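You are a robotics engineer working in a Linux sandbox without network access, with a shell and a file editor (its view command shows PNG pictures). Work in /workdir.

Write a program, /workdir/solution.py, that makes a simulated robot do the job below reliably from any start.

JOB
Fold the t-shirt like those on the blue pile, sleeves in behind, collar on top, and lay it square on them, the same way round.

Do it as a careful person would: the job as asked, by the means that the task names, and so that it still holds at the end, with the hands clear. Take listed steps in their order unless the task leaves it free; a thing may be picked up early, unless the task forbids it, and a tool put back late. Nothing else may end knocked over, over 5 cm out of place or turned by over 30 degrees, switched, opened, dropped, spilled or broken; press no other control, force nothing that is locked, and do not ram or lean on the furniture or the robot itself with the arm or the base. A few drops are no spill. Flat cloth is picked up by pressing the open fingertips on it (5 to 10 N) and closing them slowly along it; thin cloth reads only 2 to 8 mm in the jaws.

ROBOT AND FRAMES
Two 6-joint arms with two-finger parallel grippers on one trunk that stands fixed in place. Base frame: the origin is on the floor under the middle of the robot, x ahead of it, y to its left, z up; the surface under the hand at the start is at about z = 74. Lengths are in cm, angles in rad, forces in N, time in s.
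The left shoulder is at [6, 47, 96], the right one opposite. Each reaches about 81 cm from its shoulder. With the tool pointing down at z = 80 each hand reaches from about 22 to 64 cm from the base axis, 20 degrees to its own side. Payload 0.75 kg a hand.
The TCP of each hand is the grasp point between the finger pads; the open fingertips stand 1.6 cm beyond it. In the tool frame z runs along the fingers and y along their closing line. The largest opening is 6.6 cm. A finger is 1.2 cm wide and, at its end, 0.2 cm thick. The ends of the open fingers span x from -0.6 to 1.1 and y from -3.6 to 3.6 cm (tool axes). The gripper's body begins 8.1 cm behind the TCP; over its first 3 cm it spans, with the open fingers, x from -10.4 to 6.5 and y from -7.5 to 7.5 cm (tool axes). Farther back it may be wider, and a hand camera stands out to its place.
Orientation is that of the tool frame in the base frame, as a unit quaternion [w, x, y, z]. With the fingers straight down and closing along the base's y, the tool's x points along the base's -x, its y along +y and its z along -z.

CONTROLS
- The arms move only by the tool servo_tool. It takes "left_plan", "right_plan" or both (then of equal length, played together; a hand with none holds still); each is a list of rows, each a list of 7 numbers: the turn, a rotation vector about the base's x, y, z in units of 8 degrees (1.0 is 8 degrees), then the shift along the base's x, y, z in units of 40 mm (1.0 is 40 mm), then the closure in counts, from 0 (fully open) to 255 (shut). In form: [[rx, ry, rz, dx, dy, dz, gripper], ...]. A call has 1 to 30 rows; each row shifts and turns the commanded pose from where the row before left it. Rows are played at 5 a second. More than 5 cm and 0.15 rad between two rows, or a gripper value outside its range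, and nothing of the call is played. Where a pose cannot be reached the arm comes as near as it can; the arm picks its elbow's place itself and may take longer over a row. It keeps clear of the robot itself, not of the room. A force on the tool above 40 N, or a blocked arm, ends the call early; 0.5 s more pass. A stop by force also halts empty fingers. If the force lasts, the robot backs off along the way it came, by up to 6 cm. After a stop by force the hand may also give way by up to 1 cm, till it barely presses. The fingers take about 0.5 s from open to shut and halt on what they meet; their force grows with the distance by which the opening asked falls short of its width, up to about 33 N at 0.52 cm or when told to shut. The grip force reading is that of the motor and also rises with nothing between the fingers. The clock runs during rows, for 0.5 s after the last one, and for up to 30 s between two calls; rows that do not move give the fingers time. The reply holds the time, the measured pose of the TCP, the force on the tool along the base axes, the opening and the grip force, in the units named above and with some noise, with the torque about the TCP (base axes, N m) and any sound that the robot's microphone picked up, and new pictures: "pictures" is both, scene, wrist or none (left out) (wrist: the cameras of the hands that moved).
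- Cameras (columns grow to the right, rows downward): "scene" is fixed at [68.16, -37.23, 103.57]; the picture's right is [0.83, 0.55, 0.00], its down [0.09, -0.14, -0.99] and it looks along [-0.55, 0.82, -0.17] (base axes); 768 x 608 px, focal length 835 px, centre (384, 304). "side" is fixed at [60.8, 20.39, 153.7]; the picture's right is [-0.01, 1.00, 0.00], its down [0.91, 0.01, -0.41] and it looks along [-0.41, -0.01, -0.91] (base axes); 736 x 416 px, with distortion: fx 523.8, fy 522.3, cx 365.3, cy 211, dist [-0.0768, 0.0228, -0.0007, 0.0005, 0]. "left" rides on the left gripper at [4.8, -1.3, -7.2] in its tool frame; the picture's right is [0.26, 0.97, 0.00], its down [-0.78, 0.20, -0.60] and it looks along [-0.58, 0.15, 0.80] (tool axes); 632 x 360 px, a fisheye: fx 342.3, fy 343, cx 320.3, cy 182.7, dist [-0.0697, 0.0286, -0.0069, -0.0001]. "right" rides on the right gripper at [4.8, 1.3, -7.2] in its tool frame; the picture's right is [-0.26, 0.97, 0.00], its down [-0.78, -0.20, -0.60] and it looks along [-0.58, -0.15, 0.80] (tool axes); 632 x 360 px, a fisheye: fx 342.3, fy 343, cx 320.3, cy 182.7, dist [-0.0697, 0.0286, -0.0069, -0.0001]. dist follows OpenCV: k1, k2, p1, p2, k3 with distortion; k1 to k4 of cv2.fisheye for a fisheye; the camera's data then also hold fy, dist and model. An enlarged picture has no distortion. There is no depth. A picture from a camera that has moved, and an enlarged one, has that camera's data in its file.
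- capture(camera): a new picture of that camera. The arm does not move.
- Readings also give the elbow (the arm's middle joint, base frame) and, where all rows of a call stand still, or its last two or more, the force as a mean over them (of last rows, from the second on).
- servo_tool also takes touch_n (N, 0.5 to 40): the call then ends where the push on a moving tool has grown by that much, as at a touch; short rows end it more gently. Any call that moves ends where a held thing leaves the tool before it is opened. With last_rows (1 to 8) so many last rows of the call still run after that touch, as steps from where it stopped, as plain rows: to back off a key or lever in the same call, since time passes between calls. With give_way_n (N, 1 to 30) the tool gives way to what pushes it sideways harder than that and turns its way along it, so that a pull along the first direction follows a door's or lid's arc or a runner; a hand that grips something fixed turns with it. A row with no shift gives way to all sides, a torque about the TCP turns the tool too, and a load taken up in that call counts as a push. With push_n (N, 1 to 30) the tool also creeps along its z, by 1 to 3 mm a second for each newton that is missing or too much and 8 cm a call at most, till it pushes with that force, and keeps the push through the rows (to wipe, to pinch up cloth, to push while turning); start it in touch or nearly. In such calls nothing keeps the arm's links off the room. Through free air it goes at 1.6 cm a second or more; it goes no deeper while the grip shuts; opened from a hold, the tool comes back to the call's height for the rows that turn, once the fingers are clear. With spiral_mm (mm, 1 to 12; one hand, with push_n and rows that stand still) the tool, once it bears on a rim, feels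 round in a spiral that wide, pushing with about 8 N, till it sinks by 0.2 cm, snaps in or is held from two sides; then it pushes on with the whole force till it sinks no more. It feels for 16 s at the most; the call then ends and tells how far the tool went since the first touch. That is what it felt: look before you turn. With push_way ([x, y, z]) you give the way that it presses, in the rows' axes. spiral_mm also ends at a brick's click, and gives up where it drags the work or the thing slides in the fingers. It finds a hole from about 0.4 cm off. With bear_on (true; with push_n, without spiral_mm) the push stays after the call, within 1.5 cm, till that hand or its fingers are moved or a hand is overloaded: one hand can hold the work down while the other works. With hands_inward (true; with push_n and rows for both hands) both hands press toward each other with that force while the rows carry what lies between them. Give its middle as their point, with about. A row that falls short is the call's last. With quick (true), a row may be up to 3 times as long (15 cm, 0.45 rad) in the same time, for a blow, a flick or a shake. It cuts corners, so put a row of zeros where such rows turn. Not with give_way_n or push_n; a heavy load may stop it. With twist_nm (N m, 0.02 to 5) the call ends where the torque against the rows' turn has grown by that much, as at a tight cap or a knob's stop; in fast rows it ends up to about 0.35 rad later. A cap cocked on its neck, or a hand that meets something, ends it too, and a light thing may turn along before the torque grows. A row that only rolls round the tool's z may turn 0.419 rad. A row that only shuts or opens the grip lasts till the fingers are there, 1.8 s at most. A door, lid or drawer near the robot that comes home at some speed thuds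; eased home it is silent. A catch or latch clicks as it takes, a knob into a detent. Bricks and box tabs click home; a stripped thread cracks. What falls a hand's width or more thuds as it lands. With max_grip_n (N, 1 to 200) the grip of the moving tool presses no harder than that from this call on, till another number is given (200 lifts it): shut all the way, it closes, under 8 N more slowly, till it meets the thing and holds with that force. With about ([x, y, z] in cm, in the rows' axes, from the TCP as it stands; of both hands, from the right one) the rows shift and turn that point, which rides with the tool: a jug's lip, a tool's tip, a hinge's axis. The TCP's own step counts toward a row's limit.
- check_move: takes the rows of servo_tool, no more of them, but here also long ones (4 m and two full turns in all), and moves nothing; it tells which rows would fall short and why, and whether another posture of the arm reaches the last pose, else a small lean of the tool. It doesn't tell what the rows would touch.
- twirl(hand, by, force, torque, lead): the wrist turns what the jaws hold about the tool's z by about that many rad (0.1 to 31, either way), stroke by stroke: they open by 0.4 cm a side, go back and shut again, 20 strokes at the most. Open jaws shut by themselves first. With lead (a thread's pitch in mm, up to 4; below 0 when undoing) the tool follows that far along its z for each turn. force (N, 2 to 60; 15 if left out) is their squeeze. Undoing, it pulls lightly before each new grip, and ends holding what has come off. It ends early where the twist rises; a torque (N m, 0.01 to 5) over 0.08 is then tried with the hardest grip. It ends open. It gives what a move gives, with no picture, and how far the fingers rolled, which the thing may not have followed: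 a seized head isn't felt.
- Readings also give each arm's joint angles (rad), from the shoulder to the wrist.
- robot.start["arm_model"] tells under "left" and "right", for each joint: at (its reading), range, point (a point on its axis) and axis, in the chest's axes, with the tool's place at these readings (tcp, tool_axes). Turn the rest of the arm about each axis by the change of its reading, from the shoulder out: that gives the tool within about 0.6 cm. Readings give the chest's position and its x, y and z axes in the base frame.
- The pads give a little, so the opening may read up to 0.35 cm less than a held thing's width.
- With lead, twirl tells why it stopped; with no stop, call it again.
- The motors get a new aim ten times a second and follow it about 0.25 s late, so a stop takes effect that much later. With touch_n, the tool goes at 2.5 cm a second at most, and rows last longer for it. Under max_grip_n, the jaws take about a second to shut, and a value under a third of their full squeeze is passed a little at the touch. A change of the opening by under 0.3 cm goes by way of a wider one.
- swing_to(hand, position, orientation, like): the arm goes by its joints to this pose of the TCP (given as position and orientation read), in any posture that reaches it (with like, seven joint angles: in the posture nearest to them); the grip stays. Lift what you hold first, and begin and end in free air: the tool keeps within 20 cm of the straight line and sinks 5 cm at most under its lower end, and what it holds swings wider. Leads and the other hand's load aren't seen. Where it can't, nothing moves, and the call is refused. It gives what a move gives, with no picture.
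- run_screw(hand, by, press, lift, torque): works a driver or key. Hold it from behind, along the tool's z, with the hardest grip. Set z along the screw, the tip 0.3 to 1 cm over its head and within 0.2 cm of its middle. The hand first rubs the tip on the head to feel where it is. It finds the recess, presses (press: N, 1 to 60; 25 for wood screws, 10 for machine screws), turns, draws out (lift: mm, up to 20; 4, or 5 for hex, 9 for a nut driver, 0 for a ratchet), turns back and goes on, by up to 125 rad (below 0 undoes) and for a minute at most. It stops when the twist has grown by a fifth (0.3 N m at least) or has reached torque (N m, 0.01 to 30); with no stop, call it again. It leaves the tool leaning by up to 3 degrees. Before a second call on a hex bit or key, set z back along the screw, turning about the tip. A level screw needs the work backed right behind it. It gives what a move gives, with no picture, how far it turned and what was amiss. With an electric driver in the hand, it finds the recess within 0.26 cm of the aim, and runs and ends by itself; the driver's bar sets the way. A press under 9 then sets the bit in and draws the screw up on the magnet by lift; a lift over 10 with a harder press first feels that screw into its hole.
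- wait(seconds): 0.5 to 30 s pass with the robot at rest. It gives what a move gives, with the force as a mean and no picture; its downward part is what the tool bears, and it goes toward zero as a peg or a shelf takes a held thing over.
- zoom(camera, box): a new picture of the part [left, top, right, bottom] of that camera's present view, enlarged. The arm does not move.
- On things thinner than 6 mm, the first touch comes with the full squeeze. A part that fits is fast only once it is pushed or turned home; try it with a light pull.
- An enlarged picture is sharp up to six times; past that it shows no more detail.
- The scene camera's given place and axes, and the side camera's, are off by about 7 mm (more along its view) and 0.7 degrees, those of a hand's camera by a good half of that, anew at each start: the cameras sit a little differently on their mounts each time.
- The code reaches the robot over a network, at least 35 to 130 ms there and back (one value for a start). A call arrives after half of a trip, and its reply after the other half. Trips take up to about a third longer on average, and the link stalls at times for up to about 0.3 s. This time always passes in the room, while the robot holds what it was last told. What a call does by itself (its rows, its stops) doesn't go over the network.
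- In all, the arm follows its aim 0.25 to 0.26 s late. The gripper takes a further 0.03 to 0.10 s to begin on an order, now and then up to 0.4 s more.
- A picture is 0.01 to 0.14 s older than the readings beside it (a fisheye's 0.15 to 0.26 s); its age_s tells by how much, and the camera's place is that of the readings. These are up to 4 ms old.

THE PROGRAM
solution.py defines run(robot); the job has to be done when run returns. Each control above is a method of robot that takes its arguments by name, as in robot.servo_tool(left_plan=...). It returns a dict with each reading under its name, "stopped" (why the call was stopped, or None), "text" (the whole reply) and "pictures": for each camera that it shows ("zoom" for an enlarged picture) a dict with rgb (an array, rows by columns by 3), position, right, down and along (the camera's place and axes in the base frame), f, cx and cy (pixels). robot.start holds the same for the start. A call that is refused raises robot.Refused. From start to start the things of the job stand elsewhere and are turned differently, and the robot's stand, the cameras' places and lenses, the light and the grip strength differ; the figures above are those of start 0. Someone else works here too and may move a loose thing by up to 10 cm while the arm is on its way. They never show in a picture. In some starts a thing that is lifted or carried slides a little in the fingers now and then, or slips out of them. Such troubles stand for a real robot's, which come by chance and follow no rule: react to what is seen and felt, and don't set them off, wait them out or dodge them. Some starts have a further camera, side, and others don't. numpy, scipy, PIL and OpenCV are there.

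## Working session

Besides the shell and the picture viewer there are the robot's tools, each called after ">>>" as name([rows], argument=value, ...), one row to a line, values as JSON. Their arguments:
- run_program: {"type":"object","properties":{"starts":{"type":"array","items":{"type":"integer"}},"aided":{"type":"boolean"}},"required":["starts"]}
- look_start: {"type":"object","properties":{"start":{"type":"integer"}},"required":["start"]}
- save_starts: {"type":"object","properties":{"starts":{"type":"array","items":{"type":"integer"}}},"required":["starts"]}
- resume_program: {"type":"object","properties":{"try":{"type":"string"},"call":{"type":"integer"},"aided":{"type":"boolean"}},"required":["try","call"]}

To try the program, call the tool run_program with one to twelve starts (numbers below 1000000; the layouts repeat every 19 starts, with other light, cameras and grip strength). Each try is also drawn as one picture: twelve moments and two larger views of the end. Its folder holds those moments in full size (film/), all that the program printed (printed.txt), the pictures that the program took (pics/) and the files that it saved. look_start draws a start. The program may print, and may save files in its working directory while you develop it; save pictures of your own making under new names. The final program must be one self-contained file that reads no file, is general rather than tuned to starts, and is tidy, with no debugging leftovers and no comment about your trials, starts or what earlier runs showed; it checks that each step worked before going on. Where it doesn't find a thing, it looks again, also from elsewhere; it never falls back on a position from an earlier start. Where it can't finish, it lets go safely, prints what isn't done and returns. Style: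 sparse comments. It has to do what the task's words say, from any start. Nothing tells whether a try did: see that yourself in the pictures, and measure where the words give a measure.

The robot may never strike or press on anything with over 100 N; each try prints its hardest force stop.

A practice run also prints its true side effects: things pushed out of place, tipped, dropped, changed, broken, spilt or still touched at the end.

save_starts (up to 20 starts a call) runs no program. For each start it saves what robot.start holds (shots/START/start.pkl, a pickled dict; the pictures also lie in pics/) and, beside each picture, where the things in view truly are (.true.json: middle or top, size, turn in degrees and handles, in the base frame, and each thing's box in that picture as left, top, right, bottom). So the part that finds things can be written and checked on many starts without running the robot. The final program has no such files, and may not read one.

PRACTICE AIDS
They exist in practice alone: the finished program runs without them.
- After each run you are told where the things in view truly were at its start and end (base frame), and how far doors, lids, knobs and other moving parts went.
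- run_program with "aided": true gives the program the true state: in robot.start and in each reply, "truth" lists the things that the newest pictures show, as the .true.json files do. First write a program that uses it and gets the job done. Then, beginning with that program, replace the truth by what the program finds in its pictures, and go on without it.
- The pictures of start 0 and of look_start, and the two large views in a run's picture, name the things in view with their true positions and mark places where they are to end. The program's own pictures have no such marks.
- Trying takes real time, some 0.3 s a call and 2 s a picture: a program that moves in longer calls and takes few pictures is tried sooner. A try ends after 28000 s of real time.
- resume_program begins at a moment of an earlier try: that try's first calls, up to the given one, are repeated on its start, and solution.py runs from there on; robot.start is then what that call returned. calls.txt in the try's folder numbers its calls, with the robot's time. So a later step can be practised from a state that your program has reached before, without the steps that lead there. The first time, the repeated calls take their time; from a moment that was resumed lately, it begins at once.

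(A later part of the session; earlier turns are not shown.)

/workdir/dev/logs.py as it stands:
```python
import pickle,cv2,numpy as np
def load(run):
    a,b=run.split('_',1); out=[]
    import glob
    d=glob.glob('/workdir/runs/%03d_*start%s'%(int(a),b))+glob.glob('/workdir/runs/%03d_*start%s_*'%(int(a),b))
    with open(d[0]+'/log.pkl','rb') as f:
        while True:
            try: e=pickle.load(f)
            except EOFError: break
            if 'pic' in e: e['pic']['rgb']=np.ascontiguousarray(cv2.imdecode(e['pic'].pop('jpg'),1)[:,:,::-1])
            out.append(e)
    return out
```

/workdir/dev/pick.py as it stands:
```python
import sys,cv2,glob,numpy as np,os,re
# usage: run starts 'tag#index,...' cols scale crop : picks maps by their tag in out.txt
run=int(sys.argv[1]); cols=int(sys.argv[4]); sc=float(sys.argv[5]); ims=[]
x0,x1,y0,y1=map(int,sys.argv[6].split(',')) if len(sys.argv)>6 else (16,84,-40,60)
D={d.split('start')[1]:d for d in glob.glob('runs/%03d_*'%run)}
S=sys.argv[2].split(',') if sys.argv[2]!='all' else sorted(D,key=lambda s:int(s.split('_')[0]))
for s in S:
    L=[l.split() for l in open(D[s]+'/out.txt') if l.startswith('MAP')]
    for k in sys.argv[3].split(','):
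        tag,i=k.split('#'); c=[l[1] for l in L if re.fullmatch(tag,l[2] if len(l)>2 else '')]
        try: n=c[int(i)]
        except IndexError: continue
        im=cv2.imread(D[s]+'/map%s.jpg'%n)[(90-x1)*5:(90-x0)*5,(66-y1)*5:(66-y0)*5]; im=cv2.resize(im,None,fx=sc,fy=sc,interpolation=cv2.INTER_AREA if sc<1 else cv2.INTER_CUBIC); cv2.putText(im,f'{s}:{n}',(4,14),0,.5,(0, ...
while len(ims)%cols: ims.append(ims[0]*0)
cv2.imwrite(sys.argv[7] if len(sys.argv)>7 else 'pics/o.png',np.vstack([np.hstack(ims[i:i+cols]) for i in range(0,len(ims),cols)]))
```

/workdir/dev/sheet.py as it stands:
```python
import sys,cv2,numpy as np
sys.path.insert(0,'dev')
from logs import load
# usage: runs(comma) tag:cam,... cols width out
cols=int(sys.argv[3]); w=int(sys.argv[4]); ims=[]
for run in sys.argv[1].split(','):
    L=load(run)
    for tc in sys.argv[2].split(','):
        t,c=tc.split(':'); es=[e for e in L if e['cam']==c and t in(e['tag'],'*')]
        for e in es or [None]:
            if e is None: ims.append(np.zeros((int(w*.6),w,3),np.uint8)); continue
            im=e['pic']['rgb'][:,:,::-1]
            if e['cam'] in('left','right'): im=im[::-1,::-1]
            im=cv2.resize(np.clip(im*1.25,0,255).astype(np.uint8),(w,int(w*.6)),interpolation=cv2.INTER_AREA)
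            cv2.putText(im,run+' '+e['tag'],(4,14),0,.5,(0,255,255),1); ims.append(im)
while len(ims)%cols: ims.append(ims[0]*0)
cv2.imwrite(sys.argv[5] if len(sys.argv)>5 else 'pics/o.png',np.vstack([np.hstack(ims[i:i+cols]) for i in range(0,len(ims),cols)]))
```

View /workdir/start0/pics/000_side.png

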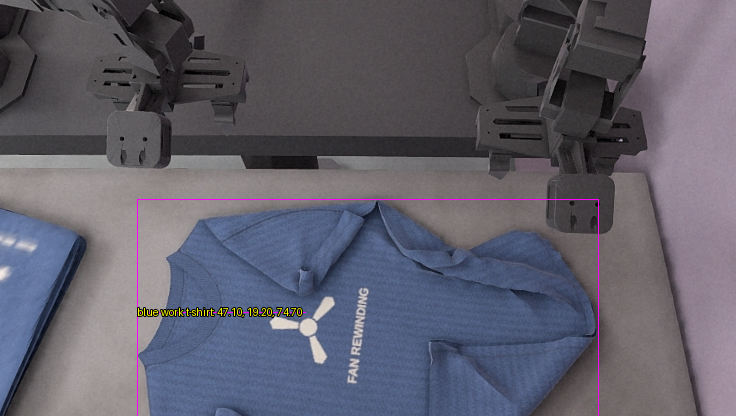

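```bash
cd /workdir && python dev/pick.py 12 all 'laid#0' 4 1.3 20,78,-54,4 pics/o.png && python dev/sheet.py 12_20 'fold_across.carry:scene,fold_sides.carry:scene' 4 450 pics/o2.png; ls runs/012_start20; ls runs/012_start20/film
```

```text
calls.txt
film
film.png
log.pkl
map1.jpg
map10.jpg
map11.jpg
map2.jpg
map3.jpg
map4.jpg
map5.jpg
map6.jpg
map7.jpg
map8.jpg
map9.jpg
out.txt
pics
printed.txt
solution.py
00_0s.png
01_17s.png
02_40s.png
03_56s.png
04_80s.png
05_92s.png
06_115s.png
07_137s.png
08_156s.png
09_168s.png
10_193s.png
11_228s.png
```

View /workdir/pics/o.png

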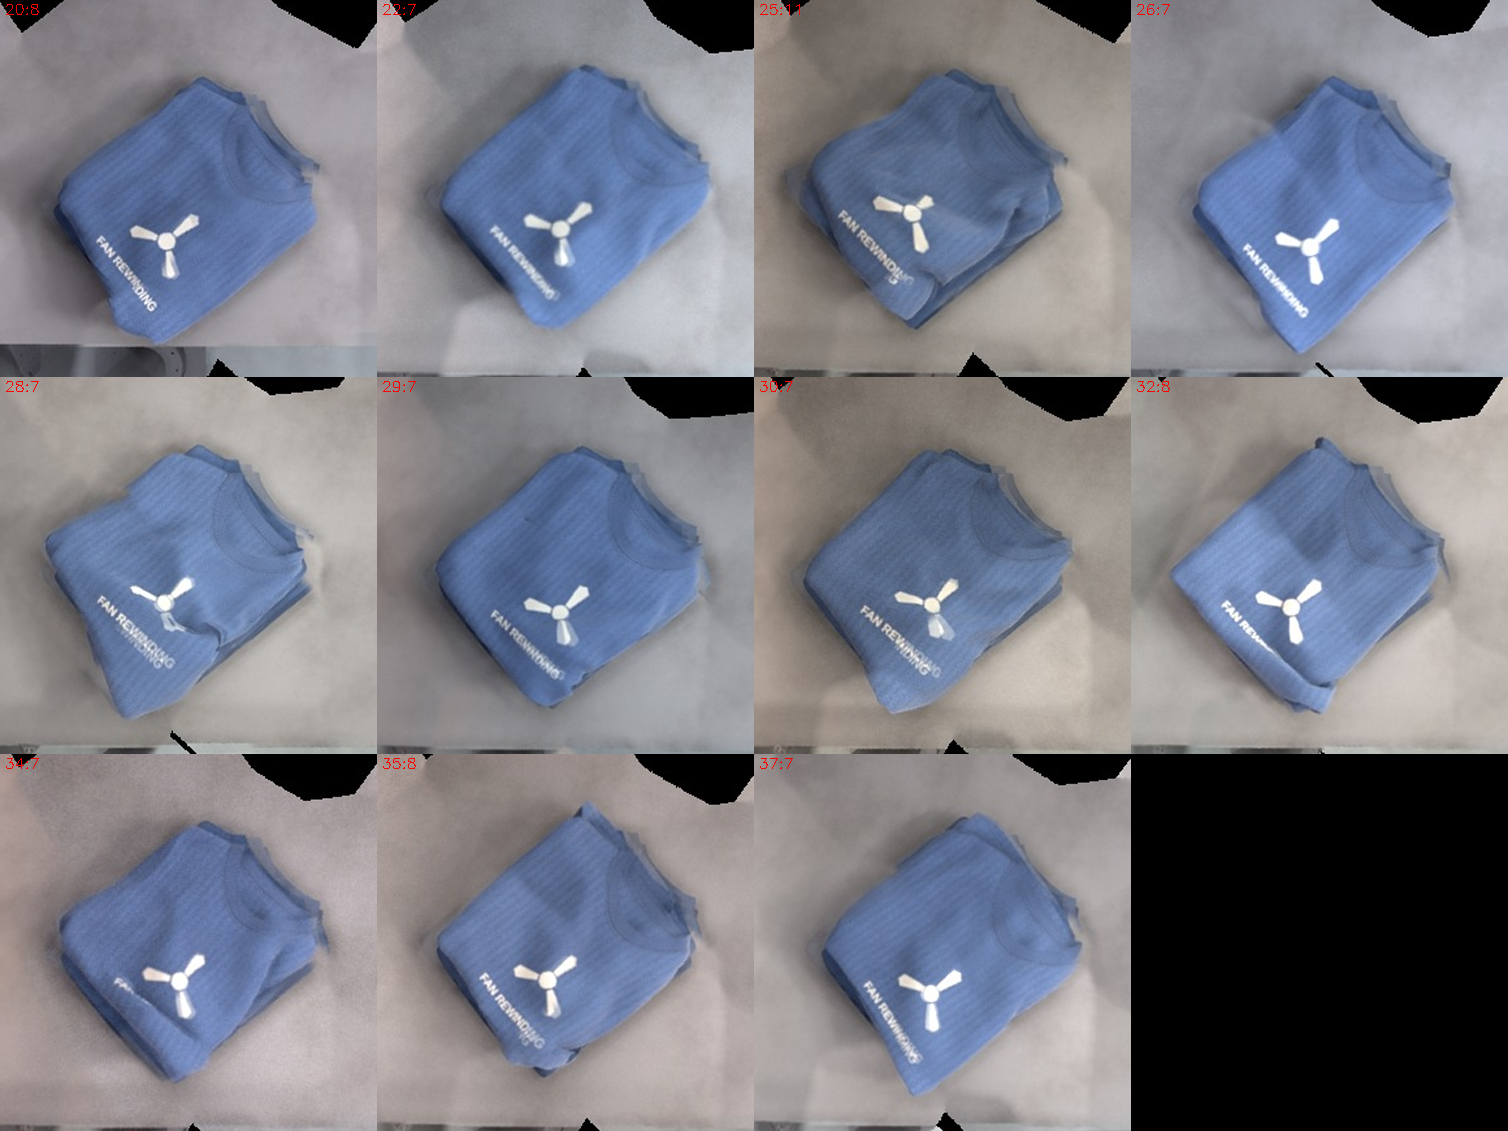

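View /workdir/pics/o2.png

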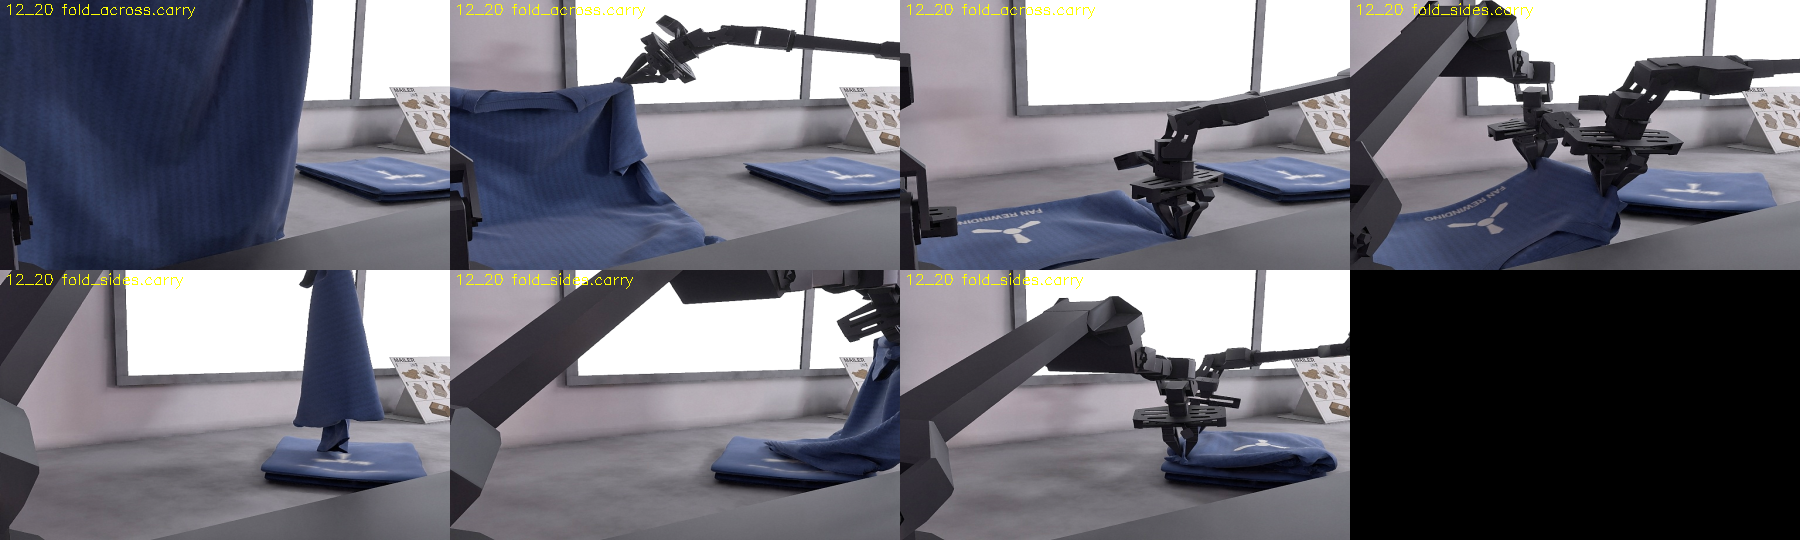

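```bash
cd /workdir && ls old old/r11; ls runs | sed 's/_.*//' | uniq -c | tr '\n' ' '; for r in 002 003 004 005 006 007 008 009 010; do d=$(ls -d runs/${r}_* | head -1); echo; echo $d; grep -h '^    def \|^def ' $d/solution.py | sed 's/.*def //;s/(.*//' | tail -32 | tr '\n' ' '; done
```

```text
old:
c_shape_A.py
d_hands_A.py
e_job_A.py
r11

old/r11:
a_core.py
b_eye.py
c_shape.py
d_hands.py
e_job.py
      1 002       1 003       2 004      12 005       1 006       4 007       2 008       7 009      12 010      12 011      12 012 
runs/002_start1

runs/003_start16
quat tool azim __init__ pos show call move snap run 
runs/004_start18
quat tool azim reaches lean P gv shirt_frame __init__ pos show call move snap run both path 
runs/005_start1
say quat E deg unit pose turn reaches auto shift shirt_frame __init__ read call move note snap view tour press edge_pinch release run path bar 
runs/006_start1
say quat E deg unit pose turn reaches auto shift shirt_frame __init__ read call move note snap view tour extra run call2 
runs/007_start0
plies pinch rise carry __init__ __init__ open_corner fold_sides lay fold_across look_at_pile stroke slide stack work run say where __init__ truth keep capture servo_tool __getattr__ move garment2 squared2 run lifted _press fake work 
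runs/008_start1
plies pinch rise carry __init__ __init__ open_corner fold_sides lay fold_across look_at_pile stroke slide stack work run say where __init__ truth keep capture servo_tool __getattr__ move garment2 squared2 run lifted _press fake work 
runs/009_start0
bar carry __init__ __init__ open_corner fold_sides lay fold_across look_at_pile stroke slide stack work run say where __init__ truth keep capture servo_tool __getattr__ move garment2 squared2 _t run lifted _press fake work work 
runs/010_start0
on_cloth shut plies pinch rise bar carry __init__ __init__ open_corner fold_sides lay fold_across look_at_pile stroke slide stack work run say where __init__ truth keep capture servo_tool __getattr__ move garment2 squared2 _t run grep: runs/002_start1/solution.py: No such file or directory
```

```bash
cd /workdir && sed -n 1,110p old/e_job_A.py; ls runs/010_start0 | tr '\n' ' '; grep MAP runs/010_start0/out.txt; grep MAP runs/009_start0/out.txt
```

```text
class Job:
    NEAR = 29.5
    PARK, PARK_UP = 34.4 + 27.9j, way(-23)
    DOCK, DOCK_UP = 46.1 - 23.4j, way(23)

    def __init__(self, robot):
        self.rig = Rig(robot)
        self.eye, self.hands = Eye(self.rig), Hands(self.rig)

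    def open_corner(self, shirt):
        corner, along, home = shirt.turned_corner(1j)
        arm, kind = self.rig.arm["left"], V["unflop"]
        if kind == "direct":
            at, yaw = corner + along * (9 - 1.3j), angle(along) - 90
        elif kind == "edge":
            at, yaw = corner + along * (5 - 1.3j), angle(along) - 90
        else:
            at, yaw = corner + along * (2.2 - 2j), angle(along) - 45
        q = self.hands.on_cloth("left", at, yaw, 4.0, 0.3)
        self.hands.press({"left": q}, 3)
        self.hands.shut(["left"])
        if self.hands.plies("left") < 1:
            raise Trouble("the hem corner was not caught")
        inset = (at - corner) / along
        end = home + shirt.up * complex(-inset.imag, -inset.real)
        if kind == "direct":
            self.rig.go({"left": [arm.leaning(at + (end - at) * s, z, yaw + t) for s, z, t in ((0.15, 9, 0), (0.6, 17, 0), (0.8, 17, 90))]})
            return end
        if kind == "hem":
            arc = [(at + shirt.up * (-5 + 1j), 12), (at + shirt.up * (-15 + 2j), 22), (end + shirt.up * (-1 - 9j), 20),
                   (end + shirt.up * (-1 - 1j), 11), (end + shirt.up * (-1 + 2.5j), 2)]
        else:
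            end += 2 * unit(end - at)
            arc = [(at + (end - at) * (1 - np.cos(a)) / 2, 2 + 0.6 * abs(end - at) * np.sin(a)) for a in np.linspace(0, np.pi, 6)[1:]]
        self.rig.go({"left": [arm.leaning(c, z, yaw) for c, z in arc]})
        self.hands.nudge(["left"], up=0.1, opening=4, least=2)
        self.hands.rise(["left"], 2 * unit(end - at))

    def fold_sides(self, shirt, held=None):
        line = 1j * (self.pile.width / 2 + V["line"])
        across = angle(1j * shirt.up)
        places = {"left": shirt.at(shirt.rim(line, -1) + V["hem_in"]), "right": shirt.at(shirt.rim(line, 1) - V["sh_in"])}
        poses = {"left": self.hands.on_cloth("left", places["left"], across - 90, V["bite"]),
                 "right": self.hands.on_cloth("right", places["right"], across + V["ryaw"], V["bite"])}
        if held is not None or V["wipe"]:
            if not self.hands.pinch({"right": poses.pop("right")}, 7, 3):
                raise Trouble("the shoulder was not caught")
        if V["wipe"]:
            q = self.hands.on_cloth("left", places["left"] + 12 * shirt.up, across - 90, 5)
            self.hands.press({"left": q}, 2)
            self.hands.nudge(["left"], -17 * shirt.up, step=3)
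            self.hands.nudge(["left"], up=5)
        if held is None and not self.hands.pinch(poses, 7, 3):
            raise Trouble("the shirt was not caught")
        hold = Hold(self.rig, V["stretch"])
        if held is not None:
            hold.span = abs(held - places["right"]) - 0.5
            hold.station[2] = 8
        hold.twist["right"] = V["rtwist"] if V["rtwist"] is not None else hold.twist["right"]
        collar = max(-24, self.pile.cells.imag.max() + 4)
        y = 1j * (collar + shirt.extent(1) - shirt.own(places["right"]).real + hold.span / 2)
        near, far, low = self.NEAR, self.NEAR + self.pile.width + V["far"], self.pile.width + V["low"]
        self.hands.carry(hold, [(hold.station[0].real - 3 + 1j * hold.station[0].imag, 90, 16), (54 + y, 90, 52)], pause=2)
        self.hands.carry(hold, [(near - V["over"] + y, 90, low)], step=4)
        self.hands.carry(hold, [(near + 1 + y, 90, low), (far - 3 + y, 90, 4.5), (far + y, 90, 0.8)], step=3.5)
        self.hands.nudge(HANDS, 1, 0.2, opening=V["bite"], least=3)
        self.hands.rise(HANDS, 0.5)

    def lay(self, hold, fold, up, base):
        """Hangs the shirt from its fold and draws it down, so that the fold ends at that place."""
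        heading, drop = angle(1j * up), self.pile.length - 2
        self.hands.carry(hold, [(fold + drop * up, heading, base + drop + 3)], pause=2)
        self.hands.carry(hold, [(fold + (drop - 4) * up, heading, base + drop - 3), (fold + 3 * up, heading, base + 5),
                                (fold, heading, base + 1.0)], step=3.5)
        self.hands.nudge(HANDS, -up, 0.2, opening=4, least=3)
        self.hands.rise(HANDS, -0.5 * up)

    def fold_across(self, strip):
        line = strip.extent(1) - self.pile.length - V["xline"]
        across = angle(1j * strip.up)
        poses = {h: self.hands.on_cloth(h, strip.at(strip.rim(line, side) - V["x_in"] * side), across, V["xbite"], 0.4)
                 for h, side in zip(HANDS, (1j, -1j))}
        if not self.hands.pinch(poses, V["xforce"], 6):
            raise Trouble("the shirt was not caught")
        hold = Hold(self.rig, 0.8)
        middle, heading, _ = hold.station
        self.hands.carry(hold, [(middle, heading, 20), (middle + 3, 15, 39), (54 + 13j, 67, 40)])
        self.lay(hold, self.PARK, self.PARK_UP, 0)

    def look_at_pile(self, near, high=2.5):
        self.eye.survey()
        return self.eye.garment(near, 0.7, high).squared(0)

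    def stroke(self, pile, middle, up):
        """One push at the foot of the pile, placed so that it turns as it slides."""
        shift, turn = middle - pile.origin, angle(up / pile.up)
        push = unit(shift) * way(-turn / 2) / pile.up
        inward = max((1, 1j, -1, -1j), key=lambda side: dot(side, push))
        depth, breadth = (pile.width, pile.length) if inward.imag else (pile.length - 3, pile.width)
        lever = (pile.length * pile.width / 6.4) * np.radians(turn) / abs(shift)
        slant = push / inward
        offset = np.clip(-(lever + depth / 2 * slant.imag) / slant.real, 6 - breadth / 2, breadth / 2 - 8 * abs(inward.imag))
        touch = pile.rim(1j * inward * offset, -inward) - 0.8 * inward
        arm = self.rig.arm["right"]

        def at(share, back=0.0):
            facing = pile.up * way(turn * share)
            place = pile.origin + shift * share + facing * (touch - back * inward)
calls.txt film film.png log.pkl map1.jpg map2.jpg map3.jpg map4.jpg map5.jpg map6.jpg out.txt pics printed.txt solution.py MAP 1 
MAP 2 
MAP 3 
MAP 4 look_at_pile
MAP 5 slide.look_at_pile
MAP 6 slide.look_at_pile
MAP 1 work
```

```bash
cd /workdir && python dev/pick.py 10 all '#1' 4 0.9 16,76,-36,56 pics/o.png; python dev/pick.py 10 all '#2' 4 0.9 16,84,-20,60 pics/o2.png
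```

```text
(no output)
```

View /workdir/pics/o.png

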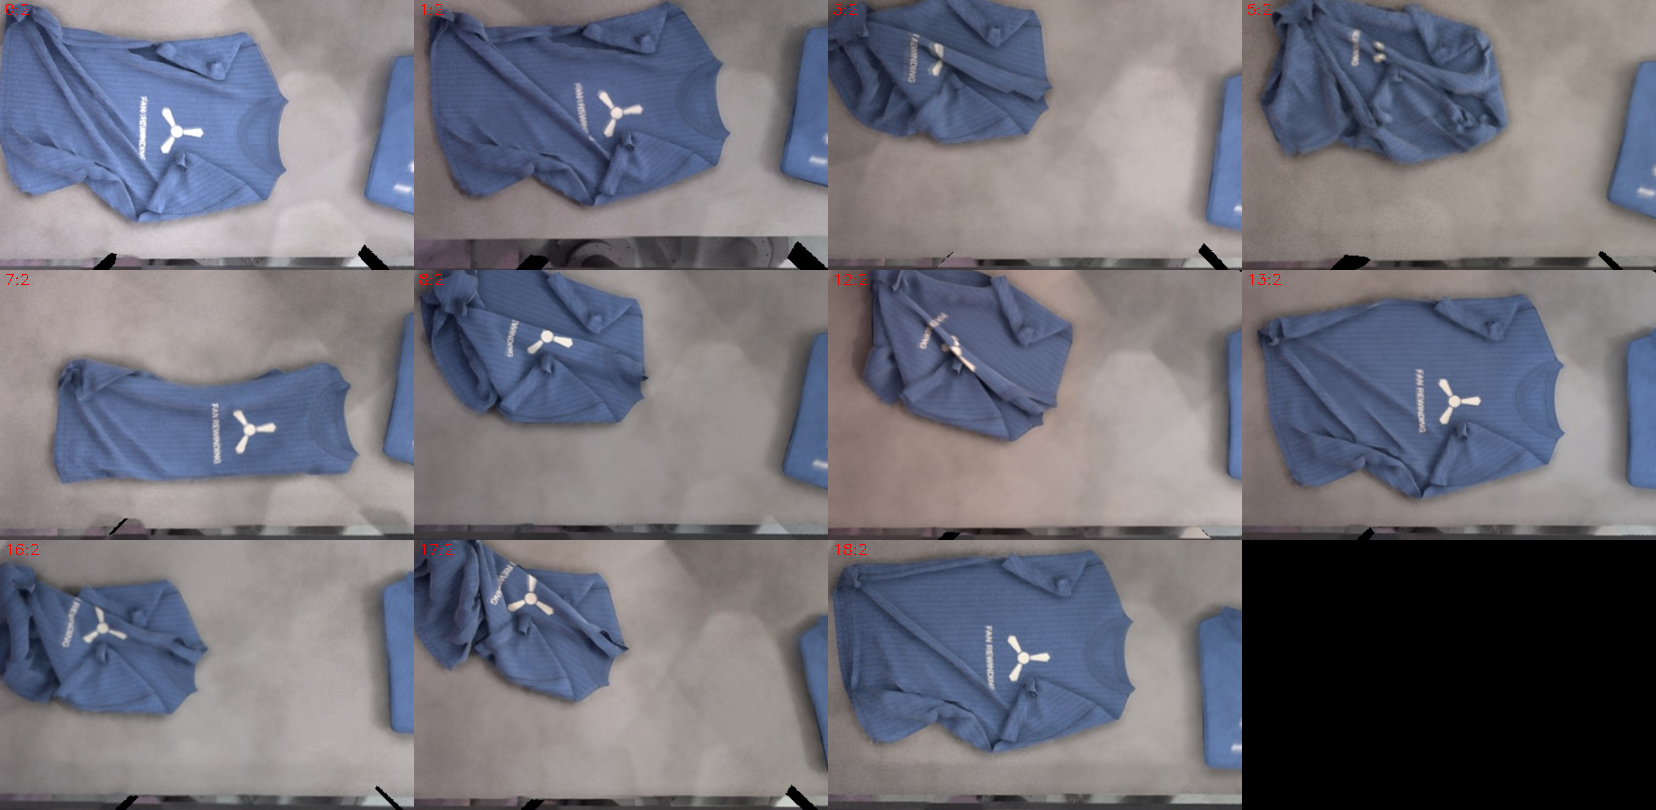

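View /workdir/pics/o2.png

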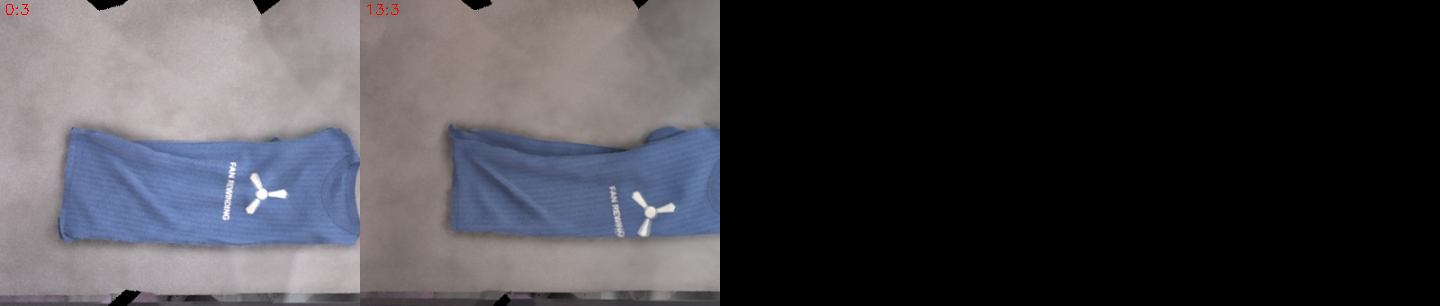

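```bash
cd /workdir && cat dev/logs.py; python - <<'E'
import pickle,numpy as np,json
for k in range(19):
    s=pickle.load(open(f'shots/{k}/start.pkl','rb')); out=[]
    for c in('scene','side'):
        if c not in s['pictures']: continue
        p=s['pictures'][c]; H,W=p['rgb'].shape[:2]
        def vis(cx,cy,z):
            P=np.array([(cx+a,cy+b,z) for a in np.linspace(-20,20,5) for b in np.linspace(-20,20,5)])-p['position']
            x,y,zz=(P@np.array(p[n]) for n in('right','down','along')); u=p['f']*x/zz+p['cx']; v=p['f']*y/zz+p['cy']
            return np.mean((zz>0)&(u>0)&(u<W)&(v>0)&(v<H))
        out.append(f"{c} {np.round(p['position']).astype(int)} dock {vis(48,-24.5,80):.1f} lay {vis(43,23,75):.1f}")
    import glob
    T={}
    for f in glob.glob(f'shots/{k}/pics/*.true.json'):
        for t in json.load(open(f))['things']:
            if 'shirt' in t['name']: T['T' if 'work' in t['name'] else 'P']=t
    print(k,*out,'neck',np.round(T['T']['neck'][:2]),'pile',np.round(T['P']['centre'][:2]) if 'P' in T else None,T.get('P',{}).get('yaw'))
E
grep -m3 '    T ' runs/012_start20/out.txt; grep 'fold_across\|fold_sides' runs/012_start20/out.txt | cut -c1-150 | head -40
```

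```text
import pickle,cv2,numpy as np
def load(run):
    a,b=run.split('_',1); out=[]
    import glob
    d=glob.glob('/workdir/runs/%03d_*start%s'%(int(a),b))+glob.glob('/workdir/runs/%03d_*start%s_*'%(int(a),b))
    with open(d[0]+'/log.pkl','rb') as f:
        while True:
            try: e=pickle.load(f)
            except EOFError: break
            if 'pic' in e: e['pic']['rgb']=np.ascontiguousarray(cv2.imdecode(e['pic'].pop('jpg'),1)[:,:,::-1])
            out.append(e)
    return out
0 scene [ 68 -37 104] dock 0.1 lay 0.7 side [ 61  20 154] dock 0.4 lay 0.8 neck [ 43. -10.] pile None None
1 scene [-12  45 117] dock 0.9 lay 0.6 side [ 52  21 157] dock 1.0 lay 0.8 neck [ 52. -17.] pile None None
2 scene [ 63 -48 103] dock 0.2 lay 0.8 side [ 29   7 160] dock 1.0 lay 1.0 neck [ 49. -16.] pile [ 51. -40.] -83.0
3 scene [ 57 -51 111] dock 0.2 lay 1.0 side [ 53  14 157] dock 0.7 lay 0.8 neck [ 55. -18.] pile None None
4 scene [ 40 -44 106] dock 0.0 lay 0.7 side [  3  18 153] dock 0.8 lay 1.0 neck [ 41. -13.] pile None None
5 scene [ 74 -42 108] dock 0.2 lay 0.8 side [ 59   8 154] dock 0.5 lay 0.8 neck [ 43. -18.] pile [ 45. -42.] -107.0
6 scene [-12  51 114] dock 1.0 lay 0.6 side [ 21   8 158] dock 0.7 lay 1.0 neck [ 49. -20.] pile None None
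7 scene [ 29 -86 120] dock 0.6 lay 1.0 side [ 52   8 155] dock 0.5 lay 0.8 neck [ 41. -18.] pile None None
8 scene [ 42 -52 105] dock 0.2 lay 1.0 side [ 38  10 160] dock 0.9 lay 0.8 neck [ 50. -17.] pile None None
9 scene [ 73 -37 119] dock 0.1 lay 0.8 side [ 13   2 155] dock 0.8 lay 1.0 neck [ 43. -14.] pile None None
10 scene [ 51 -49 104] dock 0.1 lay 0.8 side [ 14   0 153] dock 0.7 lay 1.0 neck [ 44. -19.] pile None None
11 scene [ 76  52 117] dock 0.6 lay 0.6 side [ 21  -4 156] dock 0.5 lay 1.0 neck [ 42. -16.] pile None None
12 scene [ 66 -44 103] dock 0.2 lay 0.8 side [ 20  14 157] dock 0.7 lay 1.0 neck [ 41. -16.] pile None None
13 scene [ 48 -48 113] dock 0.1 lay 0.9 side [ 21  14 157] dock 1.0 lay 1.0 neck [ 47. -16.] pile None None
14 scene [ 47 -51 116] dock 0.1 lay 1.0 side [ 22  10 158] dock 0.8 lay 1.0 neck [ 45. -16.] pile None None
15 scene [-20  47 102] dock 0.9 lay 0.7 side [ 39   7 158] dock 0.6 lay 1.0 neck [ 51. -17.] pile None None
16 scene [ 44 -53 105] dock 0.2 lay 1.0 side [ 23  20 162] dock 0.8 lay 1.0 neck [ 48. -16.] pile None None
17 scene [ 67 -51 102] dock 0.2 lay 1.0 side [ 57  11 156] dock 0.7 lay 0.8 neck [ 42. -15.] pile [ 44. -46.] -77.0
18 scene [ 75 -76 113] dock 0.6 lay 1.0 side [ 27   9 161] dock 0.6 lay 1.0 neck [ 48. -14.] pile None None
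    T centre=[51.6,13.2,74.7] corners=[[73.5,-11.3,74.6],[73.6,26.2,76.9],[32.1,41.1,75.5],[37.0,-15.1,75.3]] top_z=77.8 own_corners=[[51.1,23.9,76.7],[31.9,39.3,74.2],[46.3,3.5,77.1],[66.1,-4.6,76.2]] lies_open=0.67 neck=[51.7,-16.8,74.2]
    T centre=[51.6,13.2,74.7] corners=[[73.5,-11.3,74.6],[73.6,26.2,76.9],[32.1,41.1,75.5],[37.0,-15.1,75.3]] top_z=77.8 own_corners=[[51.1,23.9,76.7],[31.9,39.3,74.2],[46.3,3.4,77.1],[66.1,-4.6,76.2]] lies_open=0.67 neck=[51.7,-16.8,74.2]
    T centre=[51.6,13.2,74.7] corners=[[73.5,-11.3,74.6],[73.6,26.2,76.9],[32.1,41.1,75.5],[37.0,-15.1,75.3]] top_z=77.7 own_corners=[[51.1,23.9,76.7],[31.9,39.3,74.2],[46.8,3.0,76.0],[66.1,-4.6,76.2]] lies_open=0.67 neck=[51.7,-16.8,74.2]
65 fold_across.carry t=83/1155 l p=[25.  42.  65.5] yaw=-18 ln=43 err=[0.1 0.1 0.3] F=[-1. -1. -8.] op=0.34
65 fold_across.carry t=83/1155 r p=[25.5  6.1 64.4] yaw=9 ln=74 err=[ 0.4  1.2 -1. ] F=[2. 6. 4.] op=0.26
68 fold_across.carry t=88/1304 l p=[61.7 41.7 30. ] yaw=-16 ln=16 err=[-0.1 -0.2 -0.3] F=[-9.  0. -4.] op=0.31
68 fold_across.carry t=88/1304 r p=[61.5  4.8 29.8] yaw=6 ln=63 err=[-0.2 -0.2 -0.7] F=[-8. -9. -2.] op=0.26
71 fold_across.carry t=92/1393 l p=[31.8 41.9  1.8] yaw=-12 ln=3 err=[0.2 0.1 0.7] F=[ 1. -0.  2.] op=0.31
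71 fold_across.carry t=92/1393 r p=[31.2  5.1  1.8] yaw=7 ln=4 err=[ 0.  -0.3  0.3] F=[-0.  0.  1.] op=0.24
76 fold_across t=94/1419 l p=[31.1 41.9  2.4] yaw=-12 ln=2 err=[-0.   0.1  0.2] F=[ 3. -0. -4.] op=2.98
76 fold_across t=94/1419 r p=[30.7  4.9  1.7] yaw=7 ln=3 err=[ 0.  -0.5 -0.7] F=[ 3.  6. -2.] op=3.05
79 fold_across.rise t=96/1435 l p=[31.2 41.7 22.1] yaw=-11 ln=4 err=[-0.2  0.1 -0.5] F=[ 1. -0. -3.] op=2.98
79 fold_across.rise t=96/1435 r p=[30.7  5.  20.9] yaw=4 ln=8 err=[-0.  -0.5 -1.7] F=[-0.  0. -3.] op=3.05
122 fold_sides.pinch.press.approach t=147/1516 l p=[50.8  7.4 24.3] yaw=-183 ln=14 err=[ 0.2  0.3 -0.5] F=[-8.  6. -4.] op=6.0
122 fold_sides.pinch.press.approach t=147/1516 r p=[30.9  7.1 24.5] yaw=-11 ln=16 err=[-0.3 -0.3 -0.2] F=[-4. -8. -3.] op=6.0
123 fold_sides.pinch.press.approach t=148/1520 l p=[53.3  5.2  4.6] yaw=-183 ln=13 err=[-0.1  0.5 -0.3] F=[-4.  3.  2.] op=6.0
123 fold_sides.pinch.press.approach t=148/1520 r p=[30.9  6.8  5.2] yaw=-8 ln=17 err=[-0.2 -0.3  0.5] F=[1. 2. 3.] op=6.0
124 fold_sides.pinch.press.settle t=150/1533 l p=[53.5  4.9  0.8] yaw=-183 ln=13 err=[0.  0.6 0.1] F=[-6.  7.  6.] op=6.0
124 fold_sides.pinch.press.settle t=150/1533 r p=[31.   7.1  0.8] yaw=-7 ln=17 err=[-0.3 -0.3  1. ] F=[-4. -9.  9.] op=5.98
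127 fold_sides.pinch.press t=150/1551 l p=[53.8  4.5  0.7] yaw=-183 ln=14 err=[0.4 0.3 0.8] F=[-2.  2.  9.] op=5.98
127 fold_sides.pinch.press t=150/1551 r p=[31.2  7.4  0.8] yaw=-8 ln=18 err=[-0.1 -0.   1.7] F=[-4. -9. 14.] op=5.95
130 fold_sides.pinch.press t=151/1568 l p=[54.   4.4  0.6] yaw=-183 ln=15 err=[0.5 0.2 1.4] F=[-7.  7. 15.] op=5.98
132 fold_sides.pinch.shut t=155/1631 l p=[54.   3.9  0.6] yaw=-183 ln=15 err=[ 0.5 -0.3  1.5] F=[-3.  3. 13.] op=0.67
132 fold_sides.pinch.shut t=155/1631 r p=[31.4  7.8  0.8] yaw=-8 ln=18 err=[0.1 0.4 1.8] F=[ 0.  4. 13.] op=0.67
135 fold_sides.carry t=156/1668 l p=[54.1  6.1 10.2] yaw=-183 ln=14 err=[-0.3  0.6 -2.6] F=[-1. -0. -3.] op=0.65
135 fold_sides.carry t=156/1668 r p=[31.5  9.2 10.6] yaw=-11 ln=18 err=[ 0.2 -0.9 -2. ] F=[ 0.  0. -3.] op=0.6
139 fold_sides.carry t=165/1813 l p=[ 41.5 -12.2  53. ] yaw=-42 ln=78 err=[ 0.6 -0.2 -1.4] F=[-3.  6. -6.] op=0.48
139 fold_sides.carry t=165/1813 r p=[ 56.4 -28.8  53.3] yaw=132 ln=51 err=[ 0.3  1.1 -0.8] F=[-3.  2. -4.] op=0.53
142 fold_sides.carry t=168/1873 l p=[ 26.1 -25.5  32.9] yaw=-41 ln=65 err=[ 0.6  0.2 -1. ] F=[-2. 10. -4.] op=0.48
142 fold_sides.carry t=168/1873 r p=[ 40.8 -42.7  33.6] yaw=131 ln=20 err=[0.1 0.5 0.2] F=[4. 0. 2.] op=0.5
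145 fold_sides.carry t=171/1947 l p=[45.7 -8.4  6.4] yaw=-42 ln=25 err=[-1.1 -0.6  0.1] F=[-5.  4.  5.] op=0.48
145 fold_sides.carry t=171/1947 r p=[ 61.2 -25.2   6.1] yaw=130 ln=21 err=[-0.8 -0.2 -0. ] F=[-12.  -2.   1.] op=0.5
150 fold_sides t=173/1975 l p=[46.9 -7.3  5.7] yaw=-42 ln=25 err=[-0.6 -0.1 -0.5] F=[-4.  4.  1.] op=2.47
150 fold_sides t=173/1975 r p=[ 62.4 -24.9   6. ] yaw=130 ln=21 err=[-0.5 -0.5 -0.1] F=[-1. -0.  1.] op=2.47
153 fold_sides.rise t=175/2000 l p=[48.5 -1.8 20. ] yaw=-41 ln=23 err=[ 0.3  0.1 -2.9] F=[ 1. -2. -3.] op=2.47
153 fold_sides.rise t=175/2000 r p=[ 62.3 -23.3  20.9] yaw=127 ln=14 err=[-0.  -0.1 -1.7] F=[ 8.  3. -0.] op=2.47
```

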